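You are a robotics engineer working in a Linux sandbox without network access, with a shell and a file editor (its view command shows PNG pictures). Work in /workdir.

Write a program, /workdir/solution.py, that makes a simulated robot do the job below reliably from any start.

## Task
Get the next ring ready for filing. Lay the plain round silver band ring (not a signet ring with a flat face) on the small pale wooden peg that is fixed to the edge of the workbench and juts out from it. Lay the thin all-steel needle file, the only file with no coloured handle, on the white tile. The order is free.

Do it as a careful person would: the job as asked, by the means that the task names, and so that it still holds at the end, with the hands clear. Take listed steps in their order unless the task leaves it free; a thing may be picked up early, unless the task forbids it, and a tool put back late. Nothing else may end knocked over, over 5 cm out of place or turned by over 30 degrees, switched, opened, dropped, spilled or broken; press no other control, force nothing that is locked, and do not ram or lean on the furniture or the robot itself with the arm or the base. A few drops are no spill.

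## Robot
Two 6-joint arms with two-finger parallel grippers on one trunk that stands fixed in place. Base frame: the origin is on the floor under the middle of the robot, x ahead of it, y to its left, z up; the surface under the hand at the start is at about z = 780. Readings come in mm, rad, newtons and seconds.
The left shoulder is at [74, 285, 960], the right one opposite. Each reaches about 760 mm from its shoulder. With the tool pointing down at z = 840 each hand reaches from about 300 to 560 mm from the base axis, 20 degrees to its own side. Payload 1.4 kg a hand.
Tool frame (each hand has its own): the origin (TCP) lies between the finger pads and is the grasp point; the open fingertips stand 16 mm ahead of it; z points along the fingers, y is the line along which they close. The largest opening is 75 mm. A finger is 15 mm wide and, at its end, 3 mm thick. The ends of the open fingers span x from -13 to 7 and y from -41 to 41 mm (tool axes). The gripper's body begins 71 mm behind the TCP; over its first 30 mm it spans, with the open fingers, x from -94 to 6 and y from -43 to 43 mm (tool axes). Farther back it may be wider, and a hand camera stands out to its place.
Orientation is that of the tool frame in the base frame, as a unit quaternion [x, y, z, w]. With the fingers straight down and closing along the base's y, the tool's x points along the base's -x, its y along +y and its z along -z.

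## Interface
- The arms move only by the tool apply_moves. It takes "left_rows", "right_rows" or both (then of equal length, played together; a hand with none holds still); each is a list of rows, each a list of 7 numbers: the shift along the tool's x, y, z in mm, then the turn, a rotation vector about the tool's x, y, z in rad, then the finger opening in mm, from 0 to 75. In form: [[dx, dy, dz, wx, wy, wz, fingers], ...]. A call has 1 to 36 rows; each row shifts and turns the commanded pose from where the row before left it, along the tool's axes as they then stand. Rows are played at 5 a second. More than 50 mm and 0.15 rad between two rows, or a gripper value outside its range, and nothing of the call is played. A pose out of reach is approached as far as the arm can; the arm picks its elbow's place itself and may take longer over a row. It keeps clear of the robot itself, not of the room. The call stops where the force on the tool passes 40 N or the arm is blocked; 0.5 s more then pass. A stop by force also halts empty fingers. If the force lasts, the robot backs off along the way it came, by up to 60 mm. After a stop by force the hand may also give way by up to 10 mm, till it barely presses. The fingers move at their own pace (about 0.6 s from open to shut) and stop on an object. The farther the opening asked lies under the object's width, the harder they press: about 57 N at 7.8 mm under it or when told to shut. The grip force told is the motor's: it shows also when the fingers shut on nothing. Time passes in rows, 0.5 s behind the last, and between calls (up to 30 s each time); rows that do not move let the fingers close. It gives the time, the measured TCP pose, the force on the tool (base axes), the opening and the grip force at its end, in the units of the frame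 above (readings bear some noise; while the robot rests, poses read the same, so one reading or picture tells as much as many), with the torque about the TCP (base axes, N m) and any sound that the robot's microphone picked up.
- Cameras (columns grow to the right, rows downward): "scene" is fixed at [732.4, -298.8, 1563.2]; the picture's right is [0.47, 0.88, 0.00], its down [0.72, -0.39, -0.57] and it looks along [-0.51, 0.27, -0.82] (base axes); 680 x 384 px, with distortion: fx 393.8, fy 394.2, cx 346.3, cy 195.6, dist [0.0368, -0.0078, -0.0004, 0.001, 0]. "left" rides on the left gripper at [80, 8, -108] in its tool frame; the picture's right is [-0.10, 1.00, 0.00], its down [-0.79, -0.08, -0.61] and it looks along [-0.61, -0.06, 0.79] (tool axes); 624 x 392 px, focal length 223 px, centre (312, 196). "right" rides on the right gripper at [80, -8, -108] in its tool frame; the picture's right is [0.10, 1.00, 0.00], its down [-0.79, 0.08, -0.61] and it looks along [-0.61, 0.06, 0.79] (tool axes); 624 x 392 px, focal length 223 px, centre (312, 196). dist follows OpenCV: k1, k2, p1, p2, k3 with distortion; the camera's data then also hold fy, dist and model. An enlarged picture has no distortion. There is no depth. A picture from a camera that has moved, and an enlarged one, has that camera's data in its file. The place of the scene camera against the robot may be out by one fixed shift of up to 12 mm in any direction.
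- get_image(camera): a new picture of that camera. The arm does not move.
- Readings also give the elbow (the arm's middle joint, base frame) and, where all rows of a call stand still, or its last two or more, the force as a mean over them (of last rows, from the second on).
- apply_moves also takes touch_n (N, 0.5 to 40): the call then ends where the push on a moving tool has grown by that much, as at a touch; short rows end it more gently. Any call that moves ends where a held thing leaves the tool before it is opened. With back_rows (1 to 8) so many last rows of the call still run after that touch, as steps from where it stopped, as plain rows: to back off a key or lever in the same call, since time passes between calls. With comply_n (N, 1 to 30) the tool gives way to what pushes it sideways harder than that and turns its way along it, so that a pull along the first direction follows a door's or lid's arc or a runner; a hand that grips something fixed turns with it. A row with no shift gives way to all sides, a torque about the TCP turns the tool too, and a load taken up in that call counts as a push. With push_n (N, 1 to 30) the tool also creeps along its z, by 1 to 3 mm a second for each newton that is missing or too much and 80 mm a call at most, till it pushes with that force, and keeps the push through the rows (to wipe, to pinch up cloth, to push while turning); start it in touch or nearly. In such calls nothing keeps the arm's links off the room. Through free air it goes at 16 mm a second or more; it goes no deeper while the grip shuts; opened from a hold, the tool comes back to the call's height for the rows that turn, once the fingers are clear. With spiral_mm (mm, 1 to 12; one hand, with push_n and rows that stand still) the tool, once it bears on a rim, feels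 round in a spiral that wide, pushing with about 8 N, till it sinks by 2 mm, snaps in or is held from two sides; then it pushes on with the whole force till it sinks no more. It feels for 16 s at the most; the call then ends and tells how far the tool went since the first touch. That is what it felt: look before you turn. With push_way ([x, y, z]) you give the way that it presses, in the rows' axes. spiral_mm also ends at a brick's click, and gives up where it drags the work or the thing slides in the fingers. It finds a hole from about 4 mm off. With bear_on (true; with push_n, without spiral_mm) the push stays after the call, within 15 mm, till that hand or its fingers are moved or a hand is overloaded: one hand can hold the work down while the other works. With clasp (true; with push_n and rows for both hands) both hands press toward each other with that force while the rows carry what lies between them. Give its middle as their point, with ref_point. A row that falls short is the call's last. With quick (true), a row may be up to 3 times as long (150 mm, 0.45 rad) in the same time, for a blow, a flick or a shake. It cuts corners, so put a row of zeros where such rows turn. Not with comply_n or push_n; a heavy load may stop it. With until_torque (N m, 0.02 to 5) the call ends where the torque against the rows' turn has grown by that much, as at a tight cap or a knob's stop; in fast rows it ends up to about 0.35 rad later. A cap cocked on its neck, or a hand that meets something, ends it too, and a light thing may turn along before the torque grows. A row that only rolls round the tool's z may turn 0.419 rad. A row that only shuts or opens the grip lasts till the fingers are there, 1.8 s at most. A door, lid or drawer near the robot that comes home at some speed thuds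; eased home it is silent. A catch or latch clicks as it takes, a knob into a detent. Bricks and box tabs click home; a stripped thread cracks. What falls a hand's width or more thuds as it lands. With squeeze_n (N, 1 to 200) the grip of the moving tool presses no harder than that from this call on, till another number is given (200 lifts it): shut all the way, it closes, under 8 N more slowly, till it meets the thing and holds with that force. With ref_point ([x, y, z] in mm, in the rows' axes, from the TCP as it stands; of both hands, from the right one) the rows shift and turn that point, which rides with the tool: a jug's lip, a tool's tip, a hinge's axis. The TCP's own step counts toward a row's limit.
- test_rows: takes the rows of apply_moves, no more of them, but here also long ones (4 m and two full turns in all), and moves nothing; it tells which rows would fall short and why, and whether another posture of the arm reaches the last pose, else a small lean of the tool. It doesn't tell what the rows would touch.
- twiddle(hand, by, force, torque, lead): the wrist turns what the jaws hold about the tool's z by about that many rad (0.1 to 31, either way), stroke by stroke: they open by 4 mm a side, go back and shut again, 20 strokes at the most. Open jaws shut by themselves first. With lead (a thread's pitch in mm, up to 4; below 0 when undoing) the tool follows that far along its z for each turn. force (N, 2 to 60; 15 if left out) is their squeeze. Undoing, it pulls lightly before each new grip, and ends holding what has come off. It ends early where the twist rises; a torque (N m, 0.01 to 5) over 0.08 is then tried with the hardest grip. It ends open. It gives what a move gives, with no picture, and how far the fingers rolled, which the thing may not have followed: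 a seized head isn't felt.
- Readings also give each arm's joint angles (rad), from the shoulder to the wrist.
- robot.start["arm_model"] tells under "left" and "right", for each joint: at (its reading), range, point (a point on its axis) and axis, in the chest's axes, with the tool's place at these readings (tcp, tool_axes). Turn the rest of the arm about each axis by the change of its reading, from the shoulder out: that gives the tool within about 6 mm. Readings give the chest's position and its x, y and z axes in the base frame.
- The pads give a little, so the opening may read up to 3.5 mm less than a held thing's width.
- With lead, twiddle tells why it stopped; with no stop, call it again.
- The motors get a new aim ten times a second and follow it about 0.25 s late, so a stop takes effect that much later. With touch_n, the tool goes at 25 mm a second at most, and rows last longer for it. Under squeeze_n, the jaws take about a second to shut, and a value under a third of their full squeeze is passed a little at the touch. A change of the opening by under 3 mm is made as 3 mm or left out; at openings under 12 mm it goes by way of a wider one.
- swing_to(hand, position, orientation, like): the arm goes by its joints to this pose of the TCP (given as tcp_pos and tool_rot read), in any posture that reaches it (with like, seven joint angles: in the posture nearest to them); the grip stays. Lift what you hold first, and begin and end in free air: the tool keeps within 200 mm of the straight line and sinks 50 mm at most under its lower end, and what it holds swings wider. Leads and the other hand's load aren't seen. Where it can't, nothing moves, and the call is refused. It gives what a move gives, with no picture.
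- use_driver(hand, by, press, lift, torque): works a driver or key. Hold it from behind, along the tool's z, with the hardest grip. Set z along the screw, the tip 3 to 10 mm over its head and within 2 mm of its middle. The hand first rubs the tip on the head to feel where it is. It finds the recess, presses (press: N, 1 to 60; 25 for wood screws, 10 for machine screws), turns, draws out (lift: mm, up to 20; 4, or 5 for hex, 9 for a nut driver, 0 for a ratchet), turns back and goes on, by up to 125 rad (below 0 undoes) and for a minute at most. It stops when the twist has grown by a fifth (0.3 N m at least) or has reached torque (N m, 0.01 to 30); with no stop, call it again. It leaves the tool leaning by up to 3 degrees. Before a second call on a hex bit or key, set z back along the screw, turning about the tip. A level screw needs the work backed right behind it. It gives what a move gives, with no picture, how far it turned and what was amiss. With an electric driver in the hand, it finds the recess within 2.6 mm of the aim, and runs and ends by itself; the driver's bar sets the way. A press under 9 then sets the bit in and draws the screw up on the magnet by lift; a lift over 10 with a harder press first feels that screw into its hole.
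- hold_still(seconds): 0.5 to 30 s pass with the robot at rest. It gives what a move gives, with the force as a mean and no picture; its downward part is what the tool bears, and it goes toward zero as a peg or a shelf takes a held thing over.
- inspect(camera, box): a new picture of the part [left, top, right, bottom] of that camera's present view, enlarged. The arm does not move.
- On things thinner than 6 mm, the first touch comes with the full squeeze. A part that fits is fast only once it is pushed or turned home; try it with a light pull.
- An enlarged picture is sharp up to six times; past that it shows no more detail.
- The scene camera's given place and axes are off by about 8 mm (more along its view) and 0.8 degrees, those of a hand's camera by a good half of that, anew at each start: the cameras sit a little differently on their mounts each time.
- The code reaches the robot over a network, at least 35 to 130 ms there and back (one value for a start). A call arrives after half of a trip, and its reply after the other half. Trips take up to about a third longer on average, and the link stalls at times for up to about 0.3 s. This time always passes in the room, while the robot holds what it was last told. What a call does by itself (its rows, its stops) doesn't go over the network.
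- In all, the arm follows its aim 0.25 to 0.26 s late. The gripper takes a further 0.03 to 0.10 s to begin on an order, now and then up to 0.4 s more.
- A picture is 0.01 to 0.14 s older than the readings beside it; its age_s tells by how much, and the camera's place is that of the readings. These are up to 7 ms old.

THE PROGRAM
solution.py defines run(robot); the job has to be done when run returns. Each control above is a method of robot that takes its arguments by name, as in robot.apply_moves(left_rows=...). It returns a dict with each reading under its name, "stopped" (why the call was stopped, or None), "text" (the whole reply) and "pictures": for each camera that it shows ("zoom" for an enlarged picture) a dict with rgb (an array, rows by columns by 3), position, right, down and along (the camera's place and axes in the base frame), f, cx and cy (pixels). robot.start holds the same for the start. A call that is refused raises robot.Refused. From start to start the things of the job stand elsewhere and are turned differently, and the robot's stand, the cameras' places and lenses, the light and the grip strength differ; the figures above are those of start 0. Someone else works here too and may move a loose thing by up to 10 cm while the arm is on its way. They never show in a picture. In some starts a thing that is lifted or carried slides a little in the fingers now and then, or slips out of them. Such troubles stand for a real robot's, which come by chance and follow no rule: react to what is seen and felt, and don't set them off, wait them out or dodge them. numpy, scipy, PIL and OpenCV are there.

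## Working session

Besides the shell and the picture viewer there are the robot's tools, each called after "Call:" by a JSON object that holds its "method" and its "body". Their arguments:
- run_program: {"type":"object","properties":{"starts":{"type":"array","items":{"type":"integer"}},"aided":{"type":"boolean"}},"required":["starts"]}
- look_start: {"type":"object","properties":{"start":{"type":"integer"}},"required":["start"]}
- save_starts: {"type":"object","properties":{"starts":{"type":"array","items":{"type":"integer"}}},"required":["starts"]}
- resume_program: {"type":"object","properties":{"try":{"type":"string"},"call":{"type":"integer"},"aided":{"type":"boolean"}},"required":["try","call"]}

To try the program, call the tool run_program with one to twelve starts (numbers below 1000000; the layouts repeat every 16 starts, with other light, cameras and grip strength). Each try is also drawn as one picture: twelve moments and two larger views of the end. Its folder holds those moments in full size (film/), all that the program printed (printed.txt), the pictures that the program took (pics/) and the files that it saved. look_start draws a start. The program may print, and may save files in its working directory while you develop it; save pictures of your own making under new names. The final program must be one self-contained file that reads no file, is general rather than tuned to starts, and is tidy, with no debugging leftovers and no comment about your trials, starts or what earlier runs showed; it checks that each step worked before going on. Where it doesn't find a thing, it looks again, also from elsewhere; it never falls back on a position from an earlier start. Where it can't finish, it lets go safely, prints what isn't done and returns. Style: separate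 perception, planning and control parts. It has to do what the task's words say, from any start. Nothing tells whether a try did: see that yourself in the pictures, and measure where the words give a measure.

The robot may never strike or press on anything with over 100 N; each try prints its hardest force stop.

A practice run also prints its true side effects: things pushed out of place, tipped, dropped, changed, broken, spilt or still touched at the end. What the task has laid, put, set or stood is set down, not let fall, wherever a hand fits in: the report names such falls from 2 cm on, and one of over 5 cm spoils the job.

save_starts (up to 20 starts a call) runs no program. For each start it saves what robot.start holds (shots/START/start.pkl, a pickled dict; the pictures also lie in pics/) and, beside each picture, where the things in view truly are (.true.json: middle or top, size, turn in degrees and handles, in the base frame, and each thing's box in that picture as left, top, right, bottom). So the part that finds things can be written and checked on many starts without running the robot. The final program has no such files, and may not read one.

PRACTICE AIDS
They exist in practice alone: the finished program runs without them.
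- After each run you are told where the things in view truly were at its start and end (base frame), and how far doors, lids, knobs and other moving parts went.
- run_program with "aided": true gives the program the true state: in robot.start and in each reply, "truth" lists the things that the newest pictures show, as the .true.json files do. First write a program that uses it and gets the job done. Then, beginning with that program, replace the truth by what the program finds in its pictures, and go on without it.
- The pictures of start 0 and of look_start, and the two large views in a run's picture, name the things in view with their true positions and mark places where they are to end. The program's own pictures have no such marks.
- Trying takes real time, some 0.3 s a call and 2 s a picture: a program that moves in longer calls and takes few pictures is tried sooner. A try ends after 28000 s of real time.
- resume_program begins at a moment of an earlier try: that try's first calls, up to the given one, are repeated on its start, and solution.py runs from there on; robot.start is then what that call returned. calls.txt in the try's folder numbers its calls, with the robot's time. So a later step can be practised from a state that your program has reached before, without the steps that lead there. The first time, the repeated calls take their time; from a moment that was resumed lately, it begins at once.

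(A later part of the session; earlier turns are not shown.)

Call:
{"method": "run_program", "body": {"starts": [112,113,114,115,116,117,118,119,120,121,122,123]}}

```text
start 112: the program ran to its end; ended at 204 s after 160 calls; force stops 0; side effects: none; picture: runs/021_start112/film.png
truly, at the start (base frame, mm): plain band ring middle [238.0, -163.0, 785.0], turned -103.0 degrees; bench pin middle [198.0, -168.0, 786.0], turned -90.0 degrees; half-round needle file middle [245.0, -115.0, 782.0], turned 107.0 degrees; white tile top [575.0, -97.0, 786.0], turned -94.0 degrees; signet ring middle [254.0, 29.0, 792.0], turned -96.0 degrees; signet ring middle [283.0, -6.0, 791.0], turned -100.0 degrees; signet ring middle [299.0, -4.0, 790.0], turned 158.0 degrees; brass wire brush middle [241.0, -223.0, 798.0], turned -165.0 degrees; signet ring middle [267.0, 72.0, 790.0], turned -92.0 degrees; signet ring middle [268.0, -46.0, 788.0], turned 78.0 degrees; tweezers arm middle [296.0, -251.0, 784.0], turned to 0.0 degrees (shut 0.0, open 4.0); steel tweezers middle [304.0, -247.0, 784.0], turned -1.0 degrees; signet ring middle [281.0, -58.0, 789.0], turned -126.0 degrees; soldering brick middle [281.0, -364.0, 798.0], turned -90.0 degrees; flat-nose pliers middle [350.0, -228.0, 784.0], turned 9.0 degrees; paintbrush middle [357.0, -38.0, 784.0], turned -147.0 degrees
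truly, at the end (base frame, mm): plain band ring middle [198.0, -167.0, 797.0], turned -98.0 degrees; bench pin middle [198.0, -168.0, 786.0], turned -90.0 degrees; half-round needle file middle [577.0, -93.0, 788.0], turned 10.0 degrees; white tile top [575.0, -97.0, 786.0], turned -94.0 degrees; tweezers arm middle [296.0, -251.0, 784.0], turned to 0.0 degrees (shut 0.0, open 4.0); steel tweezers middle [304.0, -247.0, 784.0], turned -1.0 degrees; flat-nose pliers middle [350.0, -228.0, 784.0], turned 9.0 degrees; flat-nose pliers handle middle [350.0, -217.0, 783.0], turned to 0.0 degrees (shut 0.0, open 28.0); brass wire brush middle [241.0, -223.0, 798.0], turned -165.0 degrees; crucible shard middle [302.0, -186.0, 782.0], turned -90.0 degrees; soldering brick middle [281.0, -364.0, 798.0], turned -90.0 degrees; rouge bar middle [370.0, 370.0, 791.0], turned -75.0 degrees; red bottle cap middle [320.0, -145.0, 786.0], turned -90.0 degrees; flat needle file middle [445.0, -238.0, 783.0], turned -86.0 degrees; round needle file middle [467.0, -246.0, 783.0], turned -89.0 degrees; polisher switch middle [455.0, 385.0, 809.0], turned to 13.0 degrees (shut 13.0, open -13.0)
truly, parts that move: tweezers arm turns from 0 (shut) to 4 (open) degrees: 0 at the start, 0 to 0 on the way, 0 at the end; flat-nose pliers handle turns from 0 (shut) to 28 (open) degrees: 0 at the start, 0 to 0 on the way, 0 at the end; polisher switch turns from 13 (shut) to -13 (open) degrees: 13 at the start, 13 to 13 on the way, 13 at the end; polishing mop turns from 0 (shut) to 360 (open) degrees: -0 at the start, -0 to -0 on the way, -0 at the end; round-nose pliers handle turns from 0 (shut) to 28 (open) degrees: 0 at the start, 0 to 0 on the way, 0 at the end; catch drawer slides from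 0 (shut) to 270 (open) mm: 0 at the start, 0 to 0 on the way, 0 at the end

start 113: the program ran to its end; ended at 199 s after 149 calls; force stops 0; side effects: none; picture: runs/021_start113/film.png
truly, at the start (base frame, mm): plain band ring middle [267.0, -139.0, 785.0], turned 9.0 degrees; bench pin middle [198.0, -168.0, 786.0], turned -90.0 degrees; half-round needle file middle [245.0, -115.0, 782.0], turned 107.0 degrees; white tile top [575.0, -97.0, 786.0], turned -94.0 degrees; signet ring middle [254.0, 29.0, 792.0], turned -96.0 degrees; signet ring middle [283.0, -6.0, 791.0], turned -100.0 degrees; signet ring middle [299.0, -4.0, 790.0], turned 158.0 degrees; signet ring middle [267.0, 72.0, 790.0], turned -92.0 degrees; brass wire brush middle [241.0, -224.0, 798.0], turned -165.0 degrees; tweezers arm middle [296.0, -251.0, 784.0], turned to 0.0 degrees (shut 0.0, open 4.0); steel tweezers middle [304.0, -247.0, 784.0], turned -1.0 degrees; flat-nose pliers middle [350.0, -228.0, 784.0], turned 9.0 degrees; signet ring middle [268.0, -46.0, 788.0], turned 78.0 degrees; flat-nose pliers handle middle [350.0, -217.0, 783.0], turned to 0.0 degrees (shut 0.0, open 28.0); crucible shard middle [302.0, -186.0, 782.0], turned -90.0 degrees; signet ring middle [281.0, -58.0, 789.0], turned -126.0 degrees
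truly, at the end (base frame, mm): plain band ring middle [197.0, -168.0, 797.0], turned 13.0 degrees; bench pin middle [198.0, -168.0, 786.0], turned -90.0 degrees; half-round needle file middle [580.0, -93.0, 788.0], turned 11.0 degrees; white tile top [575.0, -97.0, 786.0], turned -94.0 degrees; tweezers arm middle [296.0, -251.0, 784.0], turned to 0.0 degrees (shut 0.0, open 4.0); flat-nose pliers middle [350.0, -228.0, 784.0], turned 9.0 degrees; steel tweezers middle [304.0, -247.0, 784.0], turned -1.0 degrees; flat-nose pliers handle middle [350.0, -217.0, 783.0], turned to 0.0 degrees (shut 0.0, open 28.0); brass wire brush middle [241.0, -224.0, 798.0], turned -165.0 degrees; crucible shard middle [302.0, -186.0, 782.0], turned -90.0 degrees; soldering brick middle [281.0, -364.0, 798.0], turned -90.0 degrees; rouge bar middle [370.0, 370.0, 791.0], turned -75.0 degrees; red bottle cap middle [320.0, -145.0, 786.0], turned -90.0 degrees; flat needle file middle [445.0, -238.0, 783.0], turned -86.0 degrees; round needle file middle [467.0, -246.0, 783.0], turned -89.0 degrees; square needle file middle [489.0, -254.0, 783.0], turned -92.0 degrees
truly, parts that move: tweezers arm turns from 0 (shut) to 4 (open) degrees: 0 at the start, 0 to 0 on the way, 0 at the end; flat-nose pliers handle turns from 0 (shut) to 28 (open) degrees: 0 at the start, 0 to 0 on the way, 0 at the end; polishing mop turns from 0 (shut) to 360 (open) degrees: -0 at the start, -0 to -0 on the way, -0 at the end; polisher switch turns from 13 (shut) to -13 (open) degrees: 13 at the start, 13 to 13 on the way, 13 at the end; round-nose pliers handle turns from 0 (shut) to 28 (open) degrees: 0 at the start, 0 to 0 on the way, 0 at the end; catch drawer slides from 0 (shut) to 270 (open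) mm: 0 at the start, 0 to 0 on the way, 0 at the end

start 114: the program ran to its end; ended at 240 s after 179 calls; force stops 0; side effects: none; picture: runs/021_start114/film.png
truly, at the start (base frame, mm): plain band ring middle [236.0, -172.0, 785.0], turned 115.0 degrees; bench pin middle [198.0, -168.0, 786.0], turned -90.0 degrees; half-round needle file middle [245.0, -115.0, 782.0], turned 107.0 degrees; white tile top [575.0, -97.0, 786.0], turned -94.0 degrees; signet ring middle [254.0, 29.0, 792.0], turned -96.0 degrees; signet ring middle [267.0, 72.0, 790.0], turned -92.0 degrees; signet ring middle [283.0, -6.0, 791.0], turned -100.0 degrees; signet ring middle [299.0, -4.0, 790.0], turned 158.0 degrees; signet ring middle [268.0, -46.0, 788.0], turned 78.0 degrees; signet ring middle [281.0, -58.0, 789.0], turned -126.0 degrees; paintbrush middle [357.0, -38.0, 784.0], turned -147.0 degrees; soldering brick middle [281.0, -364.0, 798.0], turned -90.0 degrees; tweezers arm middle [296.0, -251.0, 784.0], turned to 0.0 degrees (shut 0.0, open 4.0); steel tweezers middle [304.0, -247.0, 784.0], turned -1.0 degrees; brass wire brush middle [241.0, -224.0, 798.0], turned -165.0 degrees; flat-nose pliers middle [350.0, -228.0, 784.0], turned 9.0 degrees
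truly, at the end (base frame, mm): plain band ring middle [199.0, -168.0, 797.0], turned 116.0 degrees; bench pin middle [198.0, -168.0, 786.0], turned -90.0 degrees; half-round needle file middle [582.0, -92.0, 788.0], turned 10.0 degrees; white tile top [575.0, -97.0, 786.0], turned -94.0 degrees; tweezers arm middle [296.0, -251.0, 784.0], turned to 0.0 degrees (shut 0.0, open 4.0); steel tweezers middle [304.0, -247.0, 784.0], turned -1.0 degrees; flat-nose pliers middle [350.0, -228.0, 784.0], turned 9.0 degrees; flat-nose pliers handle middle [350.0, -217.0, 783.0], turned to 0.0 degrees (shut 0.0, open 28.0); brass wire brush middle [241.0, -224.0, 798.0], turned -165.0 degrees; crucible shard middle [302.0, -186.0, 782.0], turned -90.0 degrees; soldering brick middle [281.0, -364.0, 798.0], turned -90.0 degrees; rouge bar middle [370.0, 370.0, 791.0], turned -75.0 degrees; red bottle cap middle [320.0, -145.0, 786.0], turned -90.0 degrees; flat needle file middle [445.0, -238.0, 783.0], turned -86.0 degrees; round needle file middle [467.0, -246.0, 783.0], turned -89.0 degrees; square needle file middle [489.0, -254.0, 783.0], turned -92.0 degrees
truly, parts that move: tweezers arm turns from 0 (shut) to 4 (open) degrees: 0 at the start, 0 to 0 on the way, 0 at the end; polishing mop turns from 0 (shut) to 360 (open) degrees: -0 at the start, -0 to -0 on the way, -0 at the end; polisher switch turns from 13 (shut) to -13 (open) degrees: 13 at the start, 13 to 13 on the way, 13 at the end; flat-nose pliers handle turns from 0 (shut) to 28 (open) degrees: 0 at the start, 0 to 0 on the way, 0 at the end; round-nose pliers handle turns from 0 (shut) to 28 (open) degrees: 0 at the start, 0 to 0 on the way, 0 at the end; catch drawer slides from 0 (shut) to 270 (open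) mm: 0 at the start, 0 to 0 on the way, 0 at the end

start 115: the program ran to its end; ended at 200 s after 147 calls; force stops 0; side effects: none; picture: runs/021_start115/film.png
truly, at the start (base frame, mm): plain band ring middle [211.0, -125.0, 785.0], turned 17.0 degrees; bench pin middle [198.0, -168.0, 786.0], turned -90.0 degrees; half-round needle file middle [245.0, -115.0, 782.0], turned 107.0 degrees; white tile top [575.0, -97.0, 786.0], turned -94.0 degrees; signet ring middle [254.0, 29.0, 792.0], turned -96.0 degrees; signet ring middle [283.0, -6.0, 791.0], turned -100.0 degrees; signet ring middle [267.0, 72.0, 790.0], turned -92.0 degrees; signet ring middle [299.0, -4.0, 790.0], turned 158.0 degrees; signet ring middle [268.0, -46.0, 788.0], turned 78.0 degrees; signet ring middle [281.0, -58.0, 789.0], turned -126.0 degrees; soldering brick middle [281.0, -364.0, 798.0], turned -90.0 degrees; tweezers arm middle [296.0, -251.0, 784.0], turned to 0.0 degrees (shut 0.0, open 4.0); steel tweezers middle [304.0, -247.0, 784.0], turned -1.0 degrees; brass wire brush middle [241.0, -224.0, 798.0], turned -165.0 degrees; paintbrush middle [357.0, -38.0, 784.0], turned -147.0 degrees; flat-nose pliers middle [350.0, -228.0, 784.0], turned 9.0 degrees
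truly, at the end (base frame, mm): plain band ring middle [199.0, -167.0, 797.0], turned 17.0 degrees; bench pin middle [198.0, -168.0, 786.0], turned -90.0 degrees; half-round needle file middle [579.0, -93.0, 788.0], turned 10.0 degrees; white tile top [575.0, -97.0, 786.0], turned -94.0 degrees; flat-nose pliers middle [350.0, -228.0, 784.0], turned 9.0 degrees; tweezers arm middle [296.0, -251.0, 784.0], turned to 0.0 degrees (shut 0.0, open 4.0); steel tweezers middle [304.0, -247.0, 784.0], turned -1.0 degrees; flat-nose pliers handle middle [350.0, -217.0, 783.0], turned to 0.0 degrees (shut 0.0, open 28.0); brass wire brush middle [241.0, -224.0, 798.0], turned -165.0 degrees; crucible shard middle [302.0, -186.0, 782.0], turned -90.0 degrees; soldering brick middle [281.0, -364.0, 798.0], turned -90.0 degrees; rouge bar middle [370.0, 370.0, 791.0], turned -75.0 degrees; red bottle cap middle [320.0, -145.0, 786.0], turned -90.0 degrees; flat needle file middle [445.0, -238.0, 783.0], turned -86.0 degrees; round needle file middle [467.0, -246.0, 783.0], turned -89.0 degrees; square needle file middle [489.0, -254.0, 783.0], turned -92.0 degrees
truly, parts that move: tweezers arm turns from 0 (shut) to 4 (open) degrees: 0 at the start, 0 to 0 on the way, 0 at the end; flat-nose pliers handle turns from 0 (shut) to 28 (open) degrees: 0 at the start, 0 to 0 on the way, 0 at the end; polisher switch turns from 13 (shut) to -13 (open) degrees: 13 at the start, 13 to 13 on the way, 13 at the end; polishing mop turns from 0 (shut) to 360 (open) degrees: -0 at the start, -0 to -0 on the way, -0 at the end; round-nose pliers handle turns from 0 (shut) to 28 (open) degrees: 0 at the start, 0 to 0 on the way, 0 at the end; catch drawer slides from 0 (shut) to 270 (open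) mm: 0 at the start, 0 to 0 on the way, 0 at the end

start 116: the program ran to its end; ended at 200 s after 154 calls; force stops 0; side effects: none; picture: runs/021_start116/film.png
truly, at the start (base frame, mm): plain band ring middle [233.0, -159.0, 785.0], turned 113.0 degrees; bench pin middle [198.0, -168.0, 786.0], turned -90.0 degrees; half-round needle file middle [245.0, -115.0, 782.0], turned 107.0 degrees; white tile top [575.0, -97.0, 786.0], turned -94.0 degrees; signet ring middle [254.0, 29.0, 792.0], turned -96.0 degrees; signet ring middle [283.0, -6.0, 791.0], turned -100.0 degrees; signet ring middle [299.0, -4.0, 790.0], turned 158.0 degrees; signet ring middle [267.0, 72.0, 790.0], turned -92.0 degrees; signet ring middle [268.0, -46.0, 788.0], turned 78.0 degrees; signet ring middle [281.0, -58.0, 789.0], turned -126.0 degrees; paintbrush middle [357.0, -38.0, 784.0], turned -147.0 degrees; brass wire brush middle [241.0, -224.0, 798.0], turned -165.0 degrees; tweezers arm middle [296.0, -251.0, 784.0], turned to 0.0 degrees (shut 0.0, open 4.0); steel tweezers middle [304.0, -247.0, 784.0], turned -1.0 degrees; soldering brick middle [281.0, -364.0, 798.0], turned -90.0 degrees; flat-nose pliers middle [350.0, -228.0, 784.0], turned 9.0 degrees
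truly, at the end (base frame, mm): plain band ring middle [198.0, -167.0, 797.0], turned 113.0 degrees; bench pin middle [198.0, -168.0, 786.0], turned -90.0 degrees; half-round needle file middle [578.0, -93.0, 788.0], turned 9.0 degrees; white tile top [575.0, -97.0, 786.0], turned -94.0 degrees; tweezers arm middle [296.0, -251.0, 784.0], turned to 0.0 degrees (shut 0.0, open 4.0); steel tweezers middle [304.0, -247.0, 784.0], turned -1.0 degrees; flat-nose pliers middle [350.0, -228.0, 784.0], turned 9.0 degrees; flat-nose pliers handle middle [350.0, -217.0, 783.0], turned to 0.0 degrees (shut 0.0, open 28.0); brass wire brush middle [241.0, -224.0, 798.0], turned -165.0 degrees; crucible shard middle [302.0, -186.0, 782.0], turned -90.0 degrees; soldering brick middle [281.0, -364.0, 798.0], turned -90.0 degrees; rouge bar middle [370.0, 370.0, 791.0], turned -75.0 degrees; red bottle cap middle [320.0, -145.0, 786.0], turned -90.0 degrees; flat needle file middle [445.0, -238.0, 783.0], turned -86.0 degrees; round needle file middle [467.0, -246.0, 783.0], turned -89.0 degrees; polishing mop middle [520.0, 283.0, 888.0], turned to -0.0 degrees (shut 0.0, open 360.0)
truly, parts that move: tweezers arm turns from 0 (shut) to 4 (open) degrees: 0 at the start, 0 to 0 on the way, 0 at the end; polishing mop turns from 0 (shut) to 360 (open) degrees: -0 at the start, -0 to -0 on the way, -0 at the end; polisher switch turns from 13 (shut) to -13 (open) degrees: 13 at the start, 13 to 13 on the way, 13 at the end; flat-nose pliers handle turns from 0 (shut) to 28 (open) degrees: 0 at the start, 0 to 0 on the way, 0 at the end; round-nose pliers handle turns from 0 (shut) to 28 (open) degrees: 0 at the start, 0 to 0 on the way, 0 at the end; catch drawer slides from 0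 (shut) to 270 (open) mm: 0 at the start, 0 to 0 on the way, 0 at the end

start 117: the program ran to its end; ended at 253 s after 193 calls; force stops 0; side effects: none; picture: runs/021_start117/film.png
truly, at the start (base frame, mm): plain band ring middle [211.0, -145.0, 785.0], turned 49.0 degrees; bench pin middle [198.0, -168.0, 786.0], turned -90.0 degrees; half-round needle file middle [245.0, -115.0, 782.0], turned 107.0 degrees; white tile top [575.0, -97.0, 786.0], turned -94.0 degrees; signet ring middle [283.0, -6.0, 791.0], turned -100.0 degrees; signet ring middle [254.0, 29.0, 792.0], turned -96.0 degrees; signet ring middle [299.0, -4.0, 790.0], turned 158.0 degrees; signet ring middle [267.0, 72.0, 790.0], turned -92.0 degrees; signet ring middle [268.0, -46.0, 788.0], turned 78.0 degrees; signet ring middle [281.0, -58.0, 789.0], turned -126.0 degrees; paintbrush middle [357.0, -38.0, 784.0], turned -147.0 degrees; brass wire brush middle [241.0, -223.0, 798.0], turned -165.0 degrees; tweezers arm middle [296.0, -251.0, 784.0], turned to 0.0 degrees (shut 0.0, open 4.0); steel tweezers middle [304.0, -247.0, 784.0], turned -1.0 degrees; flat-nose pliers middle [350.0, -228.0, 784.0], turned 9.0 degrees; flat-nose pliers handle middle [350.0, -217.0, 783.0], turned to 0.0 degrees (shut 0.0, open 28.0)
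truly, at the end (base frame, mm): plain band ring middle [197.0, -169.0, 797.0], turned 14.0 degrees; bench pin middle [198.0, -168.0, 786.0], turned -90.0 degrees; half-round needle file middle [580.0, -92.0, 788.0], turned 10.0 degrees; white tile top [575.0, -97.0, 786.0], turned -94.0 degrees; flat-nose pliers middle [350.0, -228.0, 784.0], turned 9.0 degrees; tweezers arm middle [296.0, -251.0, 784.0], turned to 0.0 degrees (shut 0.0, open 4.0); steel tweezers middle [304.0, -247.0, 784.0], turned -1.0 degrees; flat-nose pliers handle middle [350.0, -217.0, 783.0], turned to 0.0 degrees (shut 0.0, open 28.0); brass wire brush middle [241.0, -223.0, 798.0], turned -165.0 degrees; crucible shard middle [302.0, -186.0, 782.0], turned -90.0 degrees; soldering brick middle [281.0, -364.0, 798.0], turned -90.0 degrees; rouge bar middle [370.0, 370.0, 791.0], turned -75.0 degrees; red bottle cap middle [320.0, -145.0, 786.0], turned -90.0 degrees; flat needle file middle [445.0, -238.0, 783.0], turned -86.0 degrees; round needle file middle [467.0, -246.0, 783.0], turned -89.0 degrees; square needle file middle [489.0, -254.0, 783.0], turned -92.0 degrees
truly, parts that move: tweezers arm turns from 0 (shut) to 4 (open) degrees: 0 at the start, 0 to 0 on the way, 0 at the end; flat-nose pliers handle turns from 0 (shut) to 28 (open) degrees: 0 at the start, 0 to 0 on the way, 0 at the end; polisher switch turns from 13 (shut) to -13 (open) degrees: 13 at the start, 13 to 13 on the way, 13 at the end; polishing mop turns from 0 (shut) to 360 (open) degrees: -0 at the start, -0 to -0 on the way, -0 at the end; round-nose pliers handle turns from 0 (shut) to 28 (open) degrees: 0 at the start, 0 to 0 on the way, 0 at the end; catch drawer slides from 0 (shut) to 270 (open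) mm: 0 at the start, 0 to 0 on the way, 0 at the end

start 118: the program ran to its end; ended at 238 s after 180 calls; force stops 0; side effects: none; picture: runs/021_start118/film.png
truly, at the start (base frame, mm): plain band ring middle [236.0, -137.0, 785.0], turned 11.0 degrees; bench pin middle [198.0, -168.0, 786.0], turned -90.0 degrees; half-round needle file middle [245.0, -115.0, 782.0], turned 107.0 degrees; white tile top [575.0, -97.0, 786.0], turned -94.0 degrees; soldering brick middle [281.0, -364.0, 798.0], turned -90.0 degrees; tweezers arm middle [296.0, -251.0, 784.0], turned to 0.0 degrees (shut 0.0, open 4.0); steel tweezers middle [304.0, -247.0, 784.0], turned -1.0 degrees; flat-nose pliers middle [350.0, -228.0, 784.0], turned 9.0 degrees; signet ring middle [254.0, 29.0, 792.0], turned -96.0 degrees; signet ring middle [283.0, -6.0, 791.0], turned -100.0 degrees; signet ring middle [299.0, -4.0, 790.0], turned 158.0 degrees; flat-nose pliers handle middle [350.0, -217.0, 783.0], turned to 0.0 degrees (shut 0.0, open 28.0); brass wire brush middle [241.0, -224.0, 798.0], turned -165.0 degrees; signet ring middle [267.0, 72.0, 790.0], turned -92.0 degrees; signet ring middle [268.0, -46.0, 788.0], turned 78.0 degrees; signet ring middle [281.0, -58.0, 789.0], turned -126.0 degrees
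truly, at the end (base frame, mm): plain band ring middle [199.0, -168.0, 797.0], turned 16.0 degrees; bench pin middle [198.0, -168.0, 786.0], turned -90.0 degrees; half-round needle file middle [578.0, -94.0, 788.0], turned 10.0 degrees; white tile top [575.0, -97.0, 786.0], turned -94.0 degrees; tweezers arm middle [296.0, -251.0, 784.0], turned to 0.0 degrees (shut 0.0, open 4.0); steel tweezers middle [304.0, -247.0, 784.0], turned -1.0 degrees; flat-nose pliers middle [350.0, -228.0, 784.0], turned 9.0 degrees; flat-nose pliers handle middle [350.0, -217.0, 783.0], turned to 0.0 degrees (shut 0.0, open 28.0); brass wire brush middle [241.0, -224.0, 798.0], turned -165.0 degrees; crucible shard middle [302.0, -186.0, 782.0], turned -90.0 degrees; soldering brick middle [281.0, -364.0, 798.0], turned -90.0 degrees; rouge bar middle [370.0, 370.0, 791.0], turned -75.0 degrees; red bottle cap middle [320.0, -145.0, 786.0], turned -90.0 degrees; flat needle file middle [445.0, -238.0, 783.0], turned -86.0 degrees; round needle file middle [467.0, -246.0, 783.0], turned -89.0 degrees; polisher switch middle [456.0, 385.0, 809.0], turned to 13.0 degrees (shut 13.0, open -13.0)
truly, parts that move: tweezers arm turns from 0 (shut) to 4 (open) degrees: 0 at the start, 0 to 0 on the way, 0 at the end; flat-nose pliers handle turns from 0 (shut) to 28 (open) degrees: 0 at the start, 0 to 0 on the way, 0 at the end; polisher switch turns from 13 (shut) to -13 (open) degrees: 13 at the start, 13 to 13 on the way, 13 at the end; polishing mop turns from 0 (shut) to 360 (open) degrees: -0 at the start, -0 to -0 on the way, -0 at the end; round-nose pliers handle turns from 0 (shut) to 28 (open) degrees: 0 at the start, 0 to 0 on the way, 0 at the end; catch drawer slides from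 0 (shut) to 270 (open) mm: 0 at the start, 0 to 0 on the way, 0 at the end

start 119: the program ran to its end; ended at 197 s after 152 calls; force stops 0; side effects: none; picture: runs/021_start119/film.png
truly, at the start (base frame, mm): plain band ring middle [249.0, -173.0, 785.0], turned 170.0 degrees; bench pin middle [198.0, -168.0, 786.0], turned -90.0 degrees; half-round needle file middle [245.0, -115.0, 782.0], turned 107.0 degrees; white tile top [575.0, -97.0, 786.0], turned -94.0 degrees; signet ring middle [283.0, -6.0, 791.0], turned -100.0 degrees; signet ring middle [254.0, 29.0, 792.0], turned -96.0 degrees; signet ring middle [299.0, -4.0, 790.0], turned 158.0 degrees; brass wire brush middle [241.0, -224.0, 798.0], turned -165.0 degrees; tweezers arm middle [296.0, -251.0, 784.0], turned to 0.0 degrees (shut 0.0, open 4.0); steel tweezers middle [304.0, -247.0, 784.0], turned -1.0 degrees; signet ring middle [268.0, -46.0, 788.0], turned 78.0 degrees; signet ring middle [267.0, 72.0, 790.0], turned -92.0 degrees; signet ring middle [281.0, -58.0, 789.0], turned -126.0 degrees; soldering brick middle [281.0, -364.0, 798.0], turned -90.0 degrees; paintbrush middle [357.0, -38.0, 784.0], turned -147.0 degrees; flat-nose pliers middle [350.0, -228.0, 784.0], turned 9.0 degrees
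truly, at the end (base frame, mm): plain band ring middle [199.0, -168.0, 797.0], turned 170.0 degrees; bench pin middle [198.0, -168.0, 786.0], turned -90.0 degrees; half-round needle file middle [578.0, -94.0, 788.0], turned 10.0 degrees; white tile top [575.0, -97.0, 786.0], turned -94.0 degrees; flat-nose pliers middle [350.0, -228.0, 784.0], turned 9.0 degrees; tweezers arm middle [296.0, -251.0, 784.0], turned to 0.0 degrees (shut 0.0, open 4.0); steel tweezers middle [304.0, -247.0, 784.0], turned -1.0 degrees; flat-nose pliers handle middle [350.0, -217.0, 783.0], turned to 0.0 degrees (shut 0.0, open 28.0); brass wire brush middle [241.0, -224.0, 798.0], turned -165.0 degrees; crucible shard middle [302.0, -186.0, 782.0], turned -90.0 degrees; soldering brick middle [281.0, -364.0, 798.0], turned -90.0 degrees; rouge bar middle [370.0, 370.0, 791.0], turned -75.0 degrees; red bottle cap middle [320.0, -145.0, 786.0], turned -90.0 degrees; flat needle file middle [445.0, -238.0, 783.0], turned -86.0 degrees; round needle file middle [467.0, -246.0, 783.0], turned -89.0 degrees; polisher switch middle [456.0, 385.0, 809.0], turned to 13.0 degrees (shut 13.0, open -13.0)
truly, parts that move: tweezers arm turns from 0 (shut) to 4 (open) degrees: 0 at the start, 0 to 0 on the way, 0 at the end; flat-nose pliers handle turns from 0 (shut) to 28 (open) degrees: 0 at the start, 0 to 0 on the way, 0 at the end; polisher switch turns from 13 (shut) to -13 (open) degrees: 13 at the start, 13 to 13 on the way, 13 at the end; polishing mop turns from 0 (shut) to 360 (open) degrees: -0 at the start, -0 to -0 on the way, -0 at the end; round-nose pliers handle turns from 0 (shut) to 28 (open) degrees: 0 at the start, 0 to 0 on the way, 0 at the end; catch drawer slides from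 0 (shut) to 270 (open) mm: 0 at the start, 0 to 0 on the way, 0 at the end

start 120: the program ran to its end; ended at 199 s after 151 calls; force stops 0; side effects: none; picture: runs/021_start120/film.png
truly, at the start (base frame, mm): plain band ring middle [274.0, -149.0, 785.0], turned 167.0 degrees; bench pin middle [198.0, -168.0, 786.0], turned -90.0 degrees; half-round needle file middle [245.0, -115.0, 782.0], turned 107.0 degrees; white tile top [575.0, -97.0, 786.0], turned -94.0 degrees; brass wire brush middle [241.0, -223.0, 798.0], turned -165.0 degrees; tweezers arm middle [296.0, -251.0, 784.0], turned to 0.0 degrees (shut 0.0, open 4.0); steel tweezers middle [304.0, -247.0, 784.0], turned -1.0 degrees; soldering brick middle [281.0, -364.0, 798.0], turned -90.0 degrees; signet ring middle [283.0, -6.0, 791.0], turned -100.0 degrees; signet ring middle [254.0, 29.0, 792.0], turned -96.0 degrees; signet ring middle [299.0, -4.0, 790.0], turned 158.0 degrees; flat-nose pliers middle [350.0, -228.0, 784.0], turned 9.0 degrees; signet ring middle [268.0, -46.0, 788.0], turned 78.0 degrees; flat-nose pliers handle middle [350.0, -217.0, 783.0], turned to 0.0 degrees (shut 0.0, open 28.0); signet ring middle [281.0, -58.0, 789.0], turned -126.0 degrees; signet ring middle [267.0, 72.0, 790.0], turned -92.0 degrees
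truly, at the end (base frame, mm): plain band ring middle [198.0, -168.0, 797.0], turned -174.0 degrees; bench pin middle [198.0, -168.0, 786.0], turned -90.0 degrees; half-round needle file middle [581.0, -93.0, 788.0], turned 9.0 degrees; white tile top [575.0, -97.0, 786.0], turned -94.0 degrees; flat-nose pliers middle [350.0, -228.0, 784.0], turned 9.0 degrees; tweezers arm middle [296.0, -251.0, 784.0], turned to 0.0 degrees (shut 0.0, open 4.0); steel tweezers middle [304.0, -247.0, 784.0], turned -1.0 degrees; flat-nose pliers handle middle [350.0, -217.0, 783.0], turned to 0.0 degrees (shut 0.0, open 28.0); brass wire brush middle [241.0, -223.0, 798.0], turned -165.0 degrees; crucible shard middle [302.0, -186.0, 782.0], turned -90.0 degrees; soldering brick middle [281.0, -364.0, 798.0], turned -90.0 degrees; rouge bar middle [370.0, 370.0, 791.0], turned -75.0 degrees; red bottle cap middle [320.0, -145.0, 786.0], turned -90.0 degrees; flat needle file middle [445.0, -238.0, 783.0], turned -86.0 degrees; round needle file middle [467.0, -246.0, 783.0], turned -89.0 degrees; square needle file middle [489.0, -254.0, 783.0], turned -92.0 degrees
truly, parts that move: tweezers arm turns from 0 (shut) to 4 (open) degrees: 0 at the start, 0 to 0 on the way, 0 at the end; flat-nose pliers handle turns from 0 (shut) to 28 (open) degrees: 0 at the start, 0 to 0 on the way, 0 at the end; polisher switch turns from 13 (shut) to -13 (open) degrees: 13 at the start, 13 to 13 on the way, 13 at the end; polishing mop turns from 0 (shut) to 360 (open) degrees: -0 at the start, -0 to -0 on the way, -0 at the end; round-nose pliers handle turns from 0 (shut) to 28 (open) degrees: 0 at the start, 0 to 0 on the way, 0 at the end; catch drawer slides from 0 (shut) to 270 (open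) mm: 0 at the start, 0 to 0 on the way, 0 at the end

start 121: the program ran to its end; ended at 206 s after 159 calls; force stops 0; side effects: none; picture: runs/021_start121/film.png
truly, at the start (base frame, mm): plain band ring middle [223.0, -149.0, 785.0], turned 35.0 degrees; bench pin middle [198.0, -168.0, 786.0], turned -90.0 degrees; half-round needle file middle [245.0, -115.0, 782.0], turned 107.0 degrees; white tile top [575.0, -97.0, 786.0], turned -94.0 degrees; signet ring middle [254.0, 29.0, 792.0], turned -96.0 degrees; signet ring middle [283.0, -6.0, 791.0], turned -100.0 degrees; signet ring middle [299.0, -4.0, 790.0], turned 158.0 degrees; signet ring middle [267.0, 72.0, 790.0], turned -92.0 degrees; signet ring middle [268.0, -46.0, 788.0], turned 78.0 degrees; signet ring middle [281.0, -58.0, 789.0], turned -126.0 degrees; paintbrush middle [357.0, -38.0, 784.0], turned -147.0 degrees; soldering brick middle [281.0, -364.0, 798.0], turned -90.0 degrees; tweezers arm middle [296.0, -251.0, 784.0], turned to 0.0 degrees (shut 0.0, open 4.0); steel tweezers middle [304.0, -247.0, 784.0], turned -1.0 degrees; brass wire brush middle [241.0, -224.0, 798.0], turned -165.0 degrees; flat-nose pliers middle [350.0, -228.0, 784.0], turned 9.0 degrees
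truly, at the end (base frame, mm): plain band ring middle [198.0, -168.0, 797.0], turned 42.0 degrees; bench pin middle [198.0, -168.0, 786.0], turned -90.0 degrees; half-round needle file middle [582.0, -93.0, 788.0], turned 10.0 degrees; white tile top [575.0, -97.0, 786.0], turned -94.0 degrees; tweezers arm middle [296.0, -251.0, 784.0], turned to 0.0 degrees (shut 0.0, open 4.0); steel tweezers middle [304.0, -247.0, 784.0], turned -1.0 degrees; flat-nose pliers middle [350.0, -228.0, 784.0], turned 9.0 degrees; flat-nose pliers handle middle [350.0, -217.0, 783.0], turned to 0.0 degrees (shut 0.0, open 28.0); brass wire brush middle [241.0, -224.0, 798.0], turned -165.0 degrees; crucible shard middle [302.0, -186.0, 782.0], turned -90.0 degrees; soldering brick middle [281.0, -364.0, 798.0], turned -90.0 degrees; red bottle cap middle [320.0, -145.0, 786.0], turned -90.0 degrees; rouge bar middle [370.0, 370.0, 791.0], turned -75.0 degrees; flat needle file middle [445.0, -238.0, 783.0], turned -86.0 degrees; round needle file middle [467.0, -246.0, 783.0], turned -89.0 degrees; square needle file middle [489.0, -254.0, 783.0], turned -92.0 degrees
truly, parts that move: tweezers arm turns from 0 (shut) to 4 (open) degrees: 0 at the start, 0 to 0 on the way, 0 at the end; flat-nose pliers handle turns from 0 (shut) to 28 (open) degrees: 0 at the start, 0 to 0 on the way, 0 at the end; polishing mop turns from 0 (shut) to 360 (open) degrees: -0 at the start, -0 to -0 on the way, -0 at the end; polisher switch turns from 13 (shut) to -13 (open) degrees: 13 at the start, 13 to 13 on the way, 13 at the end; round-nose pliers handle turns from 0 (shut) to 28 (open) degrees: 0 at the start, 0 to 0 on the way, 0 at the end; catch drawer slides from 0 (shut) to 270 (open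) mm: 0 at the start, 0 to 0 on the way, 0 at the end

start 122: the program ran to its end; ended at 204 s after 154 calls; force stops 0; side effects: none; picture: runs/021_start122/film.png
truly, at the start (base frame, mm): plain band ring middle [243.0, -166.0, 785.0], turned 62.0 degrees; bench pin middle [198.0, -168.0, 786.0], turned -90.0 degrees; half-round needle file middle [245.0, -115.0, 782.0], turned 107.0 degrees; white tile top [575.0, -97.0, 786.0], turned -94.0 degrees; signet ring middle [283.0, -6.0, 791.0], turned -100.0 degrees; signet ring middle [254.0, 29.0, 792.0], turned -96.0 degrees; signet ring middle [299.0, -4.0, 790.0], turned 158.0 degrees; signet ring middle [267.0, 72.0, 790.0], turned -92.0 degrees; signet ring middle [268.0, -46.0, 788.0], turned 78.0 degrees; soldering brick middle [281.0, -364.0, 798.0], turned -90.0 degrees; signet ring middle [281.0, -58.0, 789.0], turned -126.0 degrees; paintbrush middle [357.0, -38.0, 784.0], turned -147.0 degrees; round-nose pliers handle middle [464.0, -411.0, 783.0], turned to 0.0 degrees (shut 0.0, open 28.0); round-nose pliers middle [470.0, -423.0, 784.0], turned 6.0 degrees; tweezers arm middle [296.0, -251.0, 784.0], turned to 0.0 degrees (shut 0.0, open 4.0); steel tweezers middle [304.0, -247.0, 784.0], turned -1.0 degrees
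truly, at the end (base frame, mm): plain band ring middle [197.0, -169.0, 797.0], turned 63.0 degrees; bench pin middle [198.0, -168.0, 786.0], turned -90.0 degrees; half-round needle file middle [582.0, -92.0, 788.0], turned 10.0 degrees; white tile top [575.0, -97.0, 786.0], turned -94.0 degrees; tweezers arm middle [296.0, -251.0, 784.0], turned to 0.0 degrees (shut 0.0, open 4.0); flat-nose pliers middle [350.0, -228.0, 784.0], turned 9.0 degrees; steel tweezers middle [304.0, -247.0, 784.0], turned -1.0 degrees; flat-nose pliers handle middle [350.0, -217.0, 783.0], turned to 0.0 degrees (shut 0.0, open 28.0); brass wire brush middle [241.0, -224.0, 798.0], turned -165.0 degrees; crucible shard middle [302.0, -186.0, 782.0], turned -90.0 degrees; soldering brick middle [281.0, -364.0, 798.0], turned -90.0 degrees; rouge bar middle [370.0, 370.0, 791.0], turned -75.0 degrees; red bottle cap middle [320.0, -145.0, 786.0], turned -90.0 degrees; flat needle file middle [445.0, -238.0, 783.0], turned -86.0 degrees; round needle file middle [467.0, -246.0, 783.0], turned -89.0 degrees; square needle file middle [489.0, -254.0, 783.0], turned -92.0 degrees
truly, parts that move: round-nose pliers handle turns from 0 (shut) to 28 (open) degrees: 0 at the start, 0 to 0 on the way, 0 at the end; tweezers arm turns from 0 (shut) to 4 (open) degrees: 0 at the start, 0 to 0 on the way, 0 at the end; flat-nose pliers handle turns from 0 (shut) to 28 (open) degrees: 0 at the start, 0 to 0 on the way, 0 at the end; polisher switch turns from 13 (shut) to -13 (open) degrees: 13 at the start, 13 to 13 on the way, 13 at the end; polishing mop turns from 0 (shut) to 360 (open) degrees: -0 at the start, -0 to -0 on the way, -0 at the end; catch drawer slides from 0 (shut) to 270 (open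) mm: 0 at the start, 0 to 0 on the way, 0 at the end

start 123: the program ran to its end; ended at 210 s after 159 calls; force stops 0; side effects: none; picture: runs/021_start123/film.png
truly, at the start (base frame, mm): plain band ring middle [239.0, -160.0, 785.0], turned -157.0 degrees; bench pin middle [198.0, -168.0, 786.0], turned -90.0 degrees; half-round needle file middle [245.0, -115.0, 782.0], turned 107.0 degrees; white tile top [575.0, -97.0, 786.0], turned -94.0 degrees; signet ring middle [254.0, 29.0, 792.0], turned -96.0 degrees; signet ring middle [283.0, -6.0, 791.0], turned -100.0 degrees; signet ring middle [299.0, -4.0, 790.0], turned 158.0 degrees; signet ring middle [267.0, 72.0, 790.0], turned -92.0 degrees; signet ring middle [268.0, -46.0, 788.0], turned 78.0 degrees; signet ring middle [281.0, -58.0, 789.0], turned -126.0 degrees; paintbrush middle [357.0, -38.0, 784.0], turned -147.0 degrees; brass wire brush middle [241.0, -223.0, 798.0], turned -165.0 degrees; soldering brick middle [281.0, -364.0, 798.0], turned -90.0 degrees; tweezers arm middle [296.0, -251.0, 784.0], turned to 0.0 degrees (shut 0.0, open 4.0); steel tweezers middle [304.0, -247.0, 784.0], turned -1.0 degrees; flat-nose pliers middle [350.0, -228.0, 784.0], turned 9.0 degrees
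truly, at the end (base frame, mm): plain band ring middle [199.0, -168.0, 797.0], turned -150.0 degrees; bench pin middle [198.0, -168.0, 786.0], turned -90.0 degrees; half-round needle file middle [581.0, -93.0, 788.0], turned 10.0 degrees; white tile top [575.0, -97.0, 786.0], turned -94.0 degrees; flat-nose pliers middle [350.0, -228.0, 784.0], turned 9.0 degrees; tweezers arm middle [296.0, -251.0, 784.0], turned to 0.0 degrees (shut 0.0, open 4.0); steel tweezers middle [304.0, -247.0, 784.0], turned -1.0 degrees; flat-nose pliers handle middle [350.0, -217.0, 783.0], turned to 0.0 degrees (shut 0.0, open 28.0); brass wire brush middle [241.0, -223.0, 798.0], turned -165.0 degrees; crucible shard middle [302.0, -186.0, 782.0], turned -90.0 degrees; soldering brick middle [281.0, -364.0, 798.0], turned -90.0 degrees; rouge bar middle [370.0, 370.0, 791.0], turned -75.0 degrees; red bottle cap middle [320.0, -145.0, 786.0], turned -90.0 degrees; flat needle file middle [445.0, -238.0, 783.0], turned -86.0 degrees; round needle file middle [467.0, -246.0, 783.0], turned -89.0 degrees; square needle file middle [489.0, -254.0, 783.0], turned -92.0 degrees
truly, parts that move: tweezers arm turns from 0 (shut) to 4 (open) degrees: 0 at the start, 0 to 0 on the way, 0 at the end; polisher switch turns from 13 (shut) to -13 (open) degrees: 13 at the start, 13 to 13 on the way, 13 at the end; polishing mop turns from 0 (shut) to 360 (open) degrees: -0 at the start, -0 to -0 on the way, -0 at the end; flat-nose pliers handle turns from 0 (shut) to 28 (open) degrees: 0 at the start, 0 to 0 on the way, 0 at the end; round-nose pliers handle turns from 0 (shut) to 28 (open) degrees: 0 at the start, 0 to 0 on the way, 0 at the end; catch drawer slides from 0 (shut) to 270 (open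) mm: 0 at the start, 0 to 0 on the way, 0 at the end
```

```bash
cd /workdir && for s in 114 117 118; do echo "== $s"; grep -E "!!|trouble|None|holds|guesses|grip|sight ring" runs/021_start$s/log.txt | cut -c1-190; done; echo; grep -hE "!!|trouble|None" runs/021_start1{12,13,15,16,19,20,21,22,23}/log.txt | cut -c1-150; python3 - <<'EOF'
import glob,re,numpy as np
R=[];F=[]
for p in glob.glob('/workdir/runs/021_*/log.txt'):
    for l in open(p):
        m=re.search(r'\] (ring Ring|file File).*score=([\d.]+)',l)
        if m: (R if 'ring' in m[1] else F).append(float(m[2]))
print('ring',np.sort(R)[:5],'file',np.sort(F)[:5])
EOF
```

```text
== 114
[34 c29 v11] ring guesses [(([ 235. , -171.5]), 0, 0.3), (([ 317., -145.]), 0, 0.08), (([ 204.5, -170.5]), 0, 0.07)]
[34 c29 v11] file guesses [(([ 244. , -115.1]), (106.5), 0.35), (([379.3,  77.2]), (86.0), 0.15), (([ 474.7, -410.5]), (181.5), 0.14), (([ 487. , -423.5]), (10.5), 0.11), (([530. , -88.5]), 
[71 c51 v23] holds [(20, -25, 33, 0, 0.0), (20, -25, 42, 0, (0.3))] 0
[75 c54 v25] sight ring Ring(place=([ 234.8, -171.8]), base=0.0, score=0.384) [ 0.  -0.2]
[80 c58 v27] sight ring Ring(place=([ 234.5, -171.5]), base=0.0, score=0.379) [-0.2  0.2]
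[88 c62 v27] grip 20.3 [0.4 0.2 0.6]
[91 c67 v29] sight ring Ring(place=([ 198.6, -170.9]), base=(19.523), score=0.266) [0.  0.2]
[125 c101 v41] holds [((106.0), 22, 20, 0.0, (0.0)), (10, 22, 18, 0.0, (3.2))] 12
[135 c107 v45] trouble it has been moved 20.0
[153 c121 v51] file None
[153 c121 v51] file guesses [(([258.7, -82.8]), (107.5), 0.38), (([ 667.6, -343.7]), (283.0), 0.22), (([ 315.5, -240.2]), (196.0), 0.18), (([ 367.3, -214.8]), (183.5), 0.12), (([ 338.4, -175
[172 c133 v57] holds [((107.5), 22, 20, 0.0, (0.0)), (10, 22, 18, 0.0, (3.2))] 32
[192 c144 v61] grip 1.8 [-0.  -0.8 -1.1]
== 117
[35 c29 v11] ring guesses [(([ 207.5, -141. ]), 0, 0.35), (([ 202. , -166.5]), 0, 0.1), (([ 315.5, -142.5]), 0, 0.08)]
[35 c29 v11] file guesses [(([ 241.7, -110.9]), (106.0), 0.43), (([ 472.8, -408. ]), (180.0), 0.18), (([377.7, 107.6]), (86.0), 0.18), (([373.3, -10.4]), (267.0), 0.14), (([ 527.1, -105.4]),
[72 c59 v23] holds [(50, -25, 33, 3, 0.0), (20, -25, 42, 3, (0.7))] 0
[77 c62 v25] sight ring Ring(place=([ 207.5, -141.2]), base=0.0, score=0.381) [ 0.  -0.2]
[85 c69 v27] sight ring Ring(place=([ 207.2, -141.2]), base=0.0, score=0.388) [-0.2  0. ]
[95 c74 v27] grip 20.5 [ 0.2 -0.6  0.3]
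[99 c79 v29] sight ring Ring(place=([ 196.5, -167.2]), base=(20.846), score=0.285) [ 1.2 -0.2]
[134 c113 v41] holds [((106.0), 22, 20, 0.0, (0.0)), (10, 22, 18, 0.0, (3.2))] 12
[146 c120 v45] trouble it has been moved 19.8
[163 c134 v51] file None
[163 c134 v51] file guesses [(([241. , -42.9]), (106.5), 0.39), (([ 312.1, -237.6]), (195.5), 0.2), (([ 369.9, -379.1]), (266.0), 0.17), (([ 371.4, -213.6]), (270.0), 0.13), (([ 579.2, -147.
[184 c146 v57] holds [((106.5), 22, 14, 0.0, (0.2)), (10, 22, 18, 0.0, (3.2))] 22
[204 c158 v61] grip 1.6 [ 0.9 -0.3  0.1]
== 118
[32 c29 v11] ring guesses [(([ 234.5, -137.5]), 0, 0.38), (([ 316.5, -145.5]), 0, 0.16), (([ 204., -171.]), 0, 0.11)]
[32 c29 v11] file guesses [(([ 242.5, -114.9]), (106.5), 0.47), (([ 477. , -409.6]), (180.5), 0.22), (([ 373.5, -407.2]), (94.0), 0.18), (([ 157.7, -313.9]), (89.0), 0.18), (([603.9, -56. ])
[69 c51 v23] holds [(15, -25, 33, 0, (0.9)), (20, -25, 42, 0, (0.3))] 0
[73 c54 v25] sight ring Ring(place=([ 234. , -137.5]), base=0.0, score=0.391) [-0.2 -0.2]
[80 c60 v27] sight ring Ring(place=([ 233.8, -137.5]), base=0.0, score=0.389) [-0.2  0. ]
[88 c64 v27] grip 20.4 [ 0.3 -0.5  0.5]
[91 c69 v29] sight ring Ring(place=([ 196. , -172.4]), base=(19.744), score=0.284) [ 0.  -0.5]
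[126 c104 v41] holds [((107.5), 22, 20, 0.0, (0.0)), (10, 22, 18, 0.0, (3.2))] 12
[133 c107 v43] trouble it has been moved 20.0
[150 c120 v49] file None
[150 c120 v49] file guesses [(([249.3, -57.2]), (108.0), 0.47), (([ 313.2, -241.6]), (196.0), 0.21), (([ 374.4, -360.1]), (267.5), 0.18), (([ 379. , -397.6]), (275.0), 0.15), (([ 336.9, -172
[169 c132 v55] holds [((108.5), 22, 14, 0.0, (3.0)), (10, 22, 18, 0.0, (3.2))] 12
[190 c145 v59] grip 1.8 [-1.1 -0.7  1.2]

ring [0.342 0.346 0.355 0.357 0.361] file [0.361 0.39  0.392 0.396 0.4  ]
```

```bash
cd /workdir && ./final.sh && cp solution.py exp/final_b.py && grep -nE "LOG|open\(|pickle|truth|CHAOS" solution.py; grep -n "#" solution.py | grep -v "====="
```

```text
unused local smoothest_levels total
1768 lines
48a2c79434a3d3cde81df99930c51dc1  solution.py
25:# Geometry
249:# Perception: pictures, and where they were taken from
252:# One finger's outline as the hand camera sees it: x, distance outside the pad, z (tool frame).
565:# Perception: the things on the bench
951:# Planning
1114:# Control
1329:# The job
1338:# Poses from which the hand camera sees the bench's near edge, its middle, and its sides.
1349:# The areas that are searched: what the arm reaches of the bench, and the strip before the robot.
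1757:        # The hand passes close by the pin for the file, so the ring is looked at once more.
```

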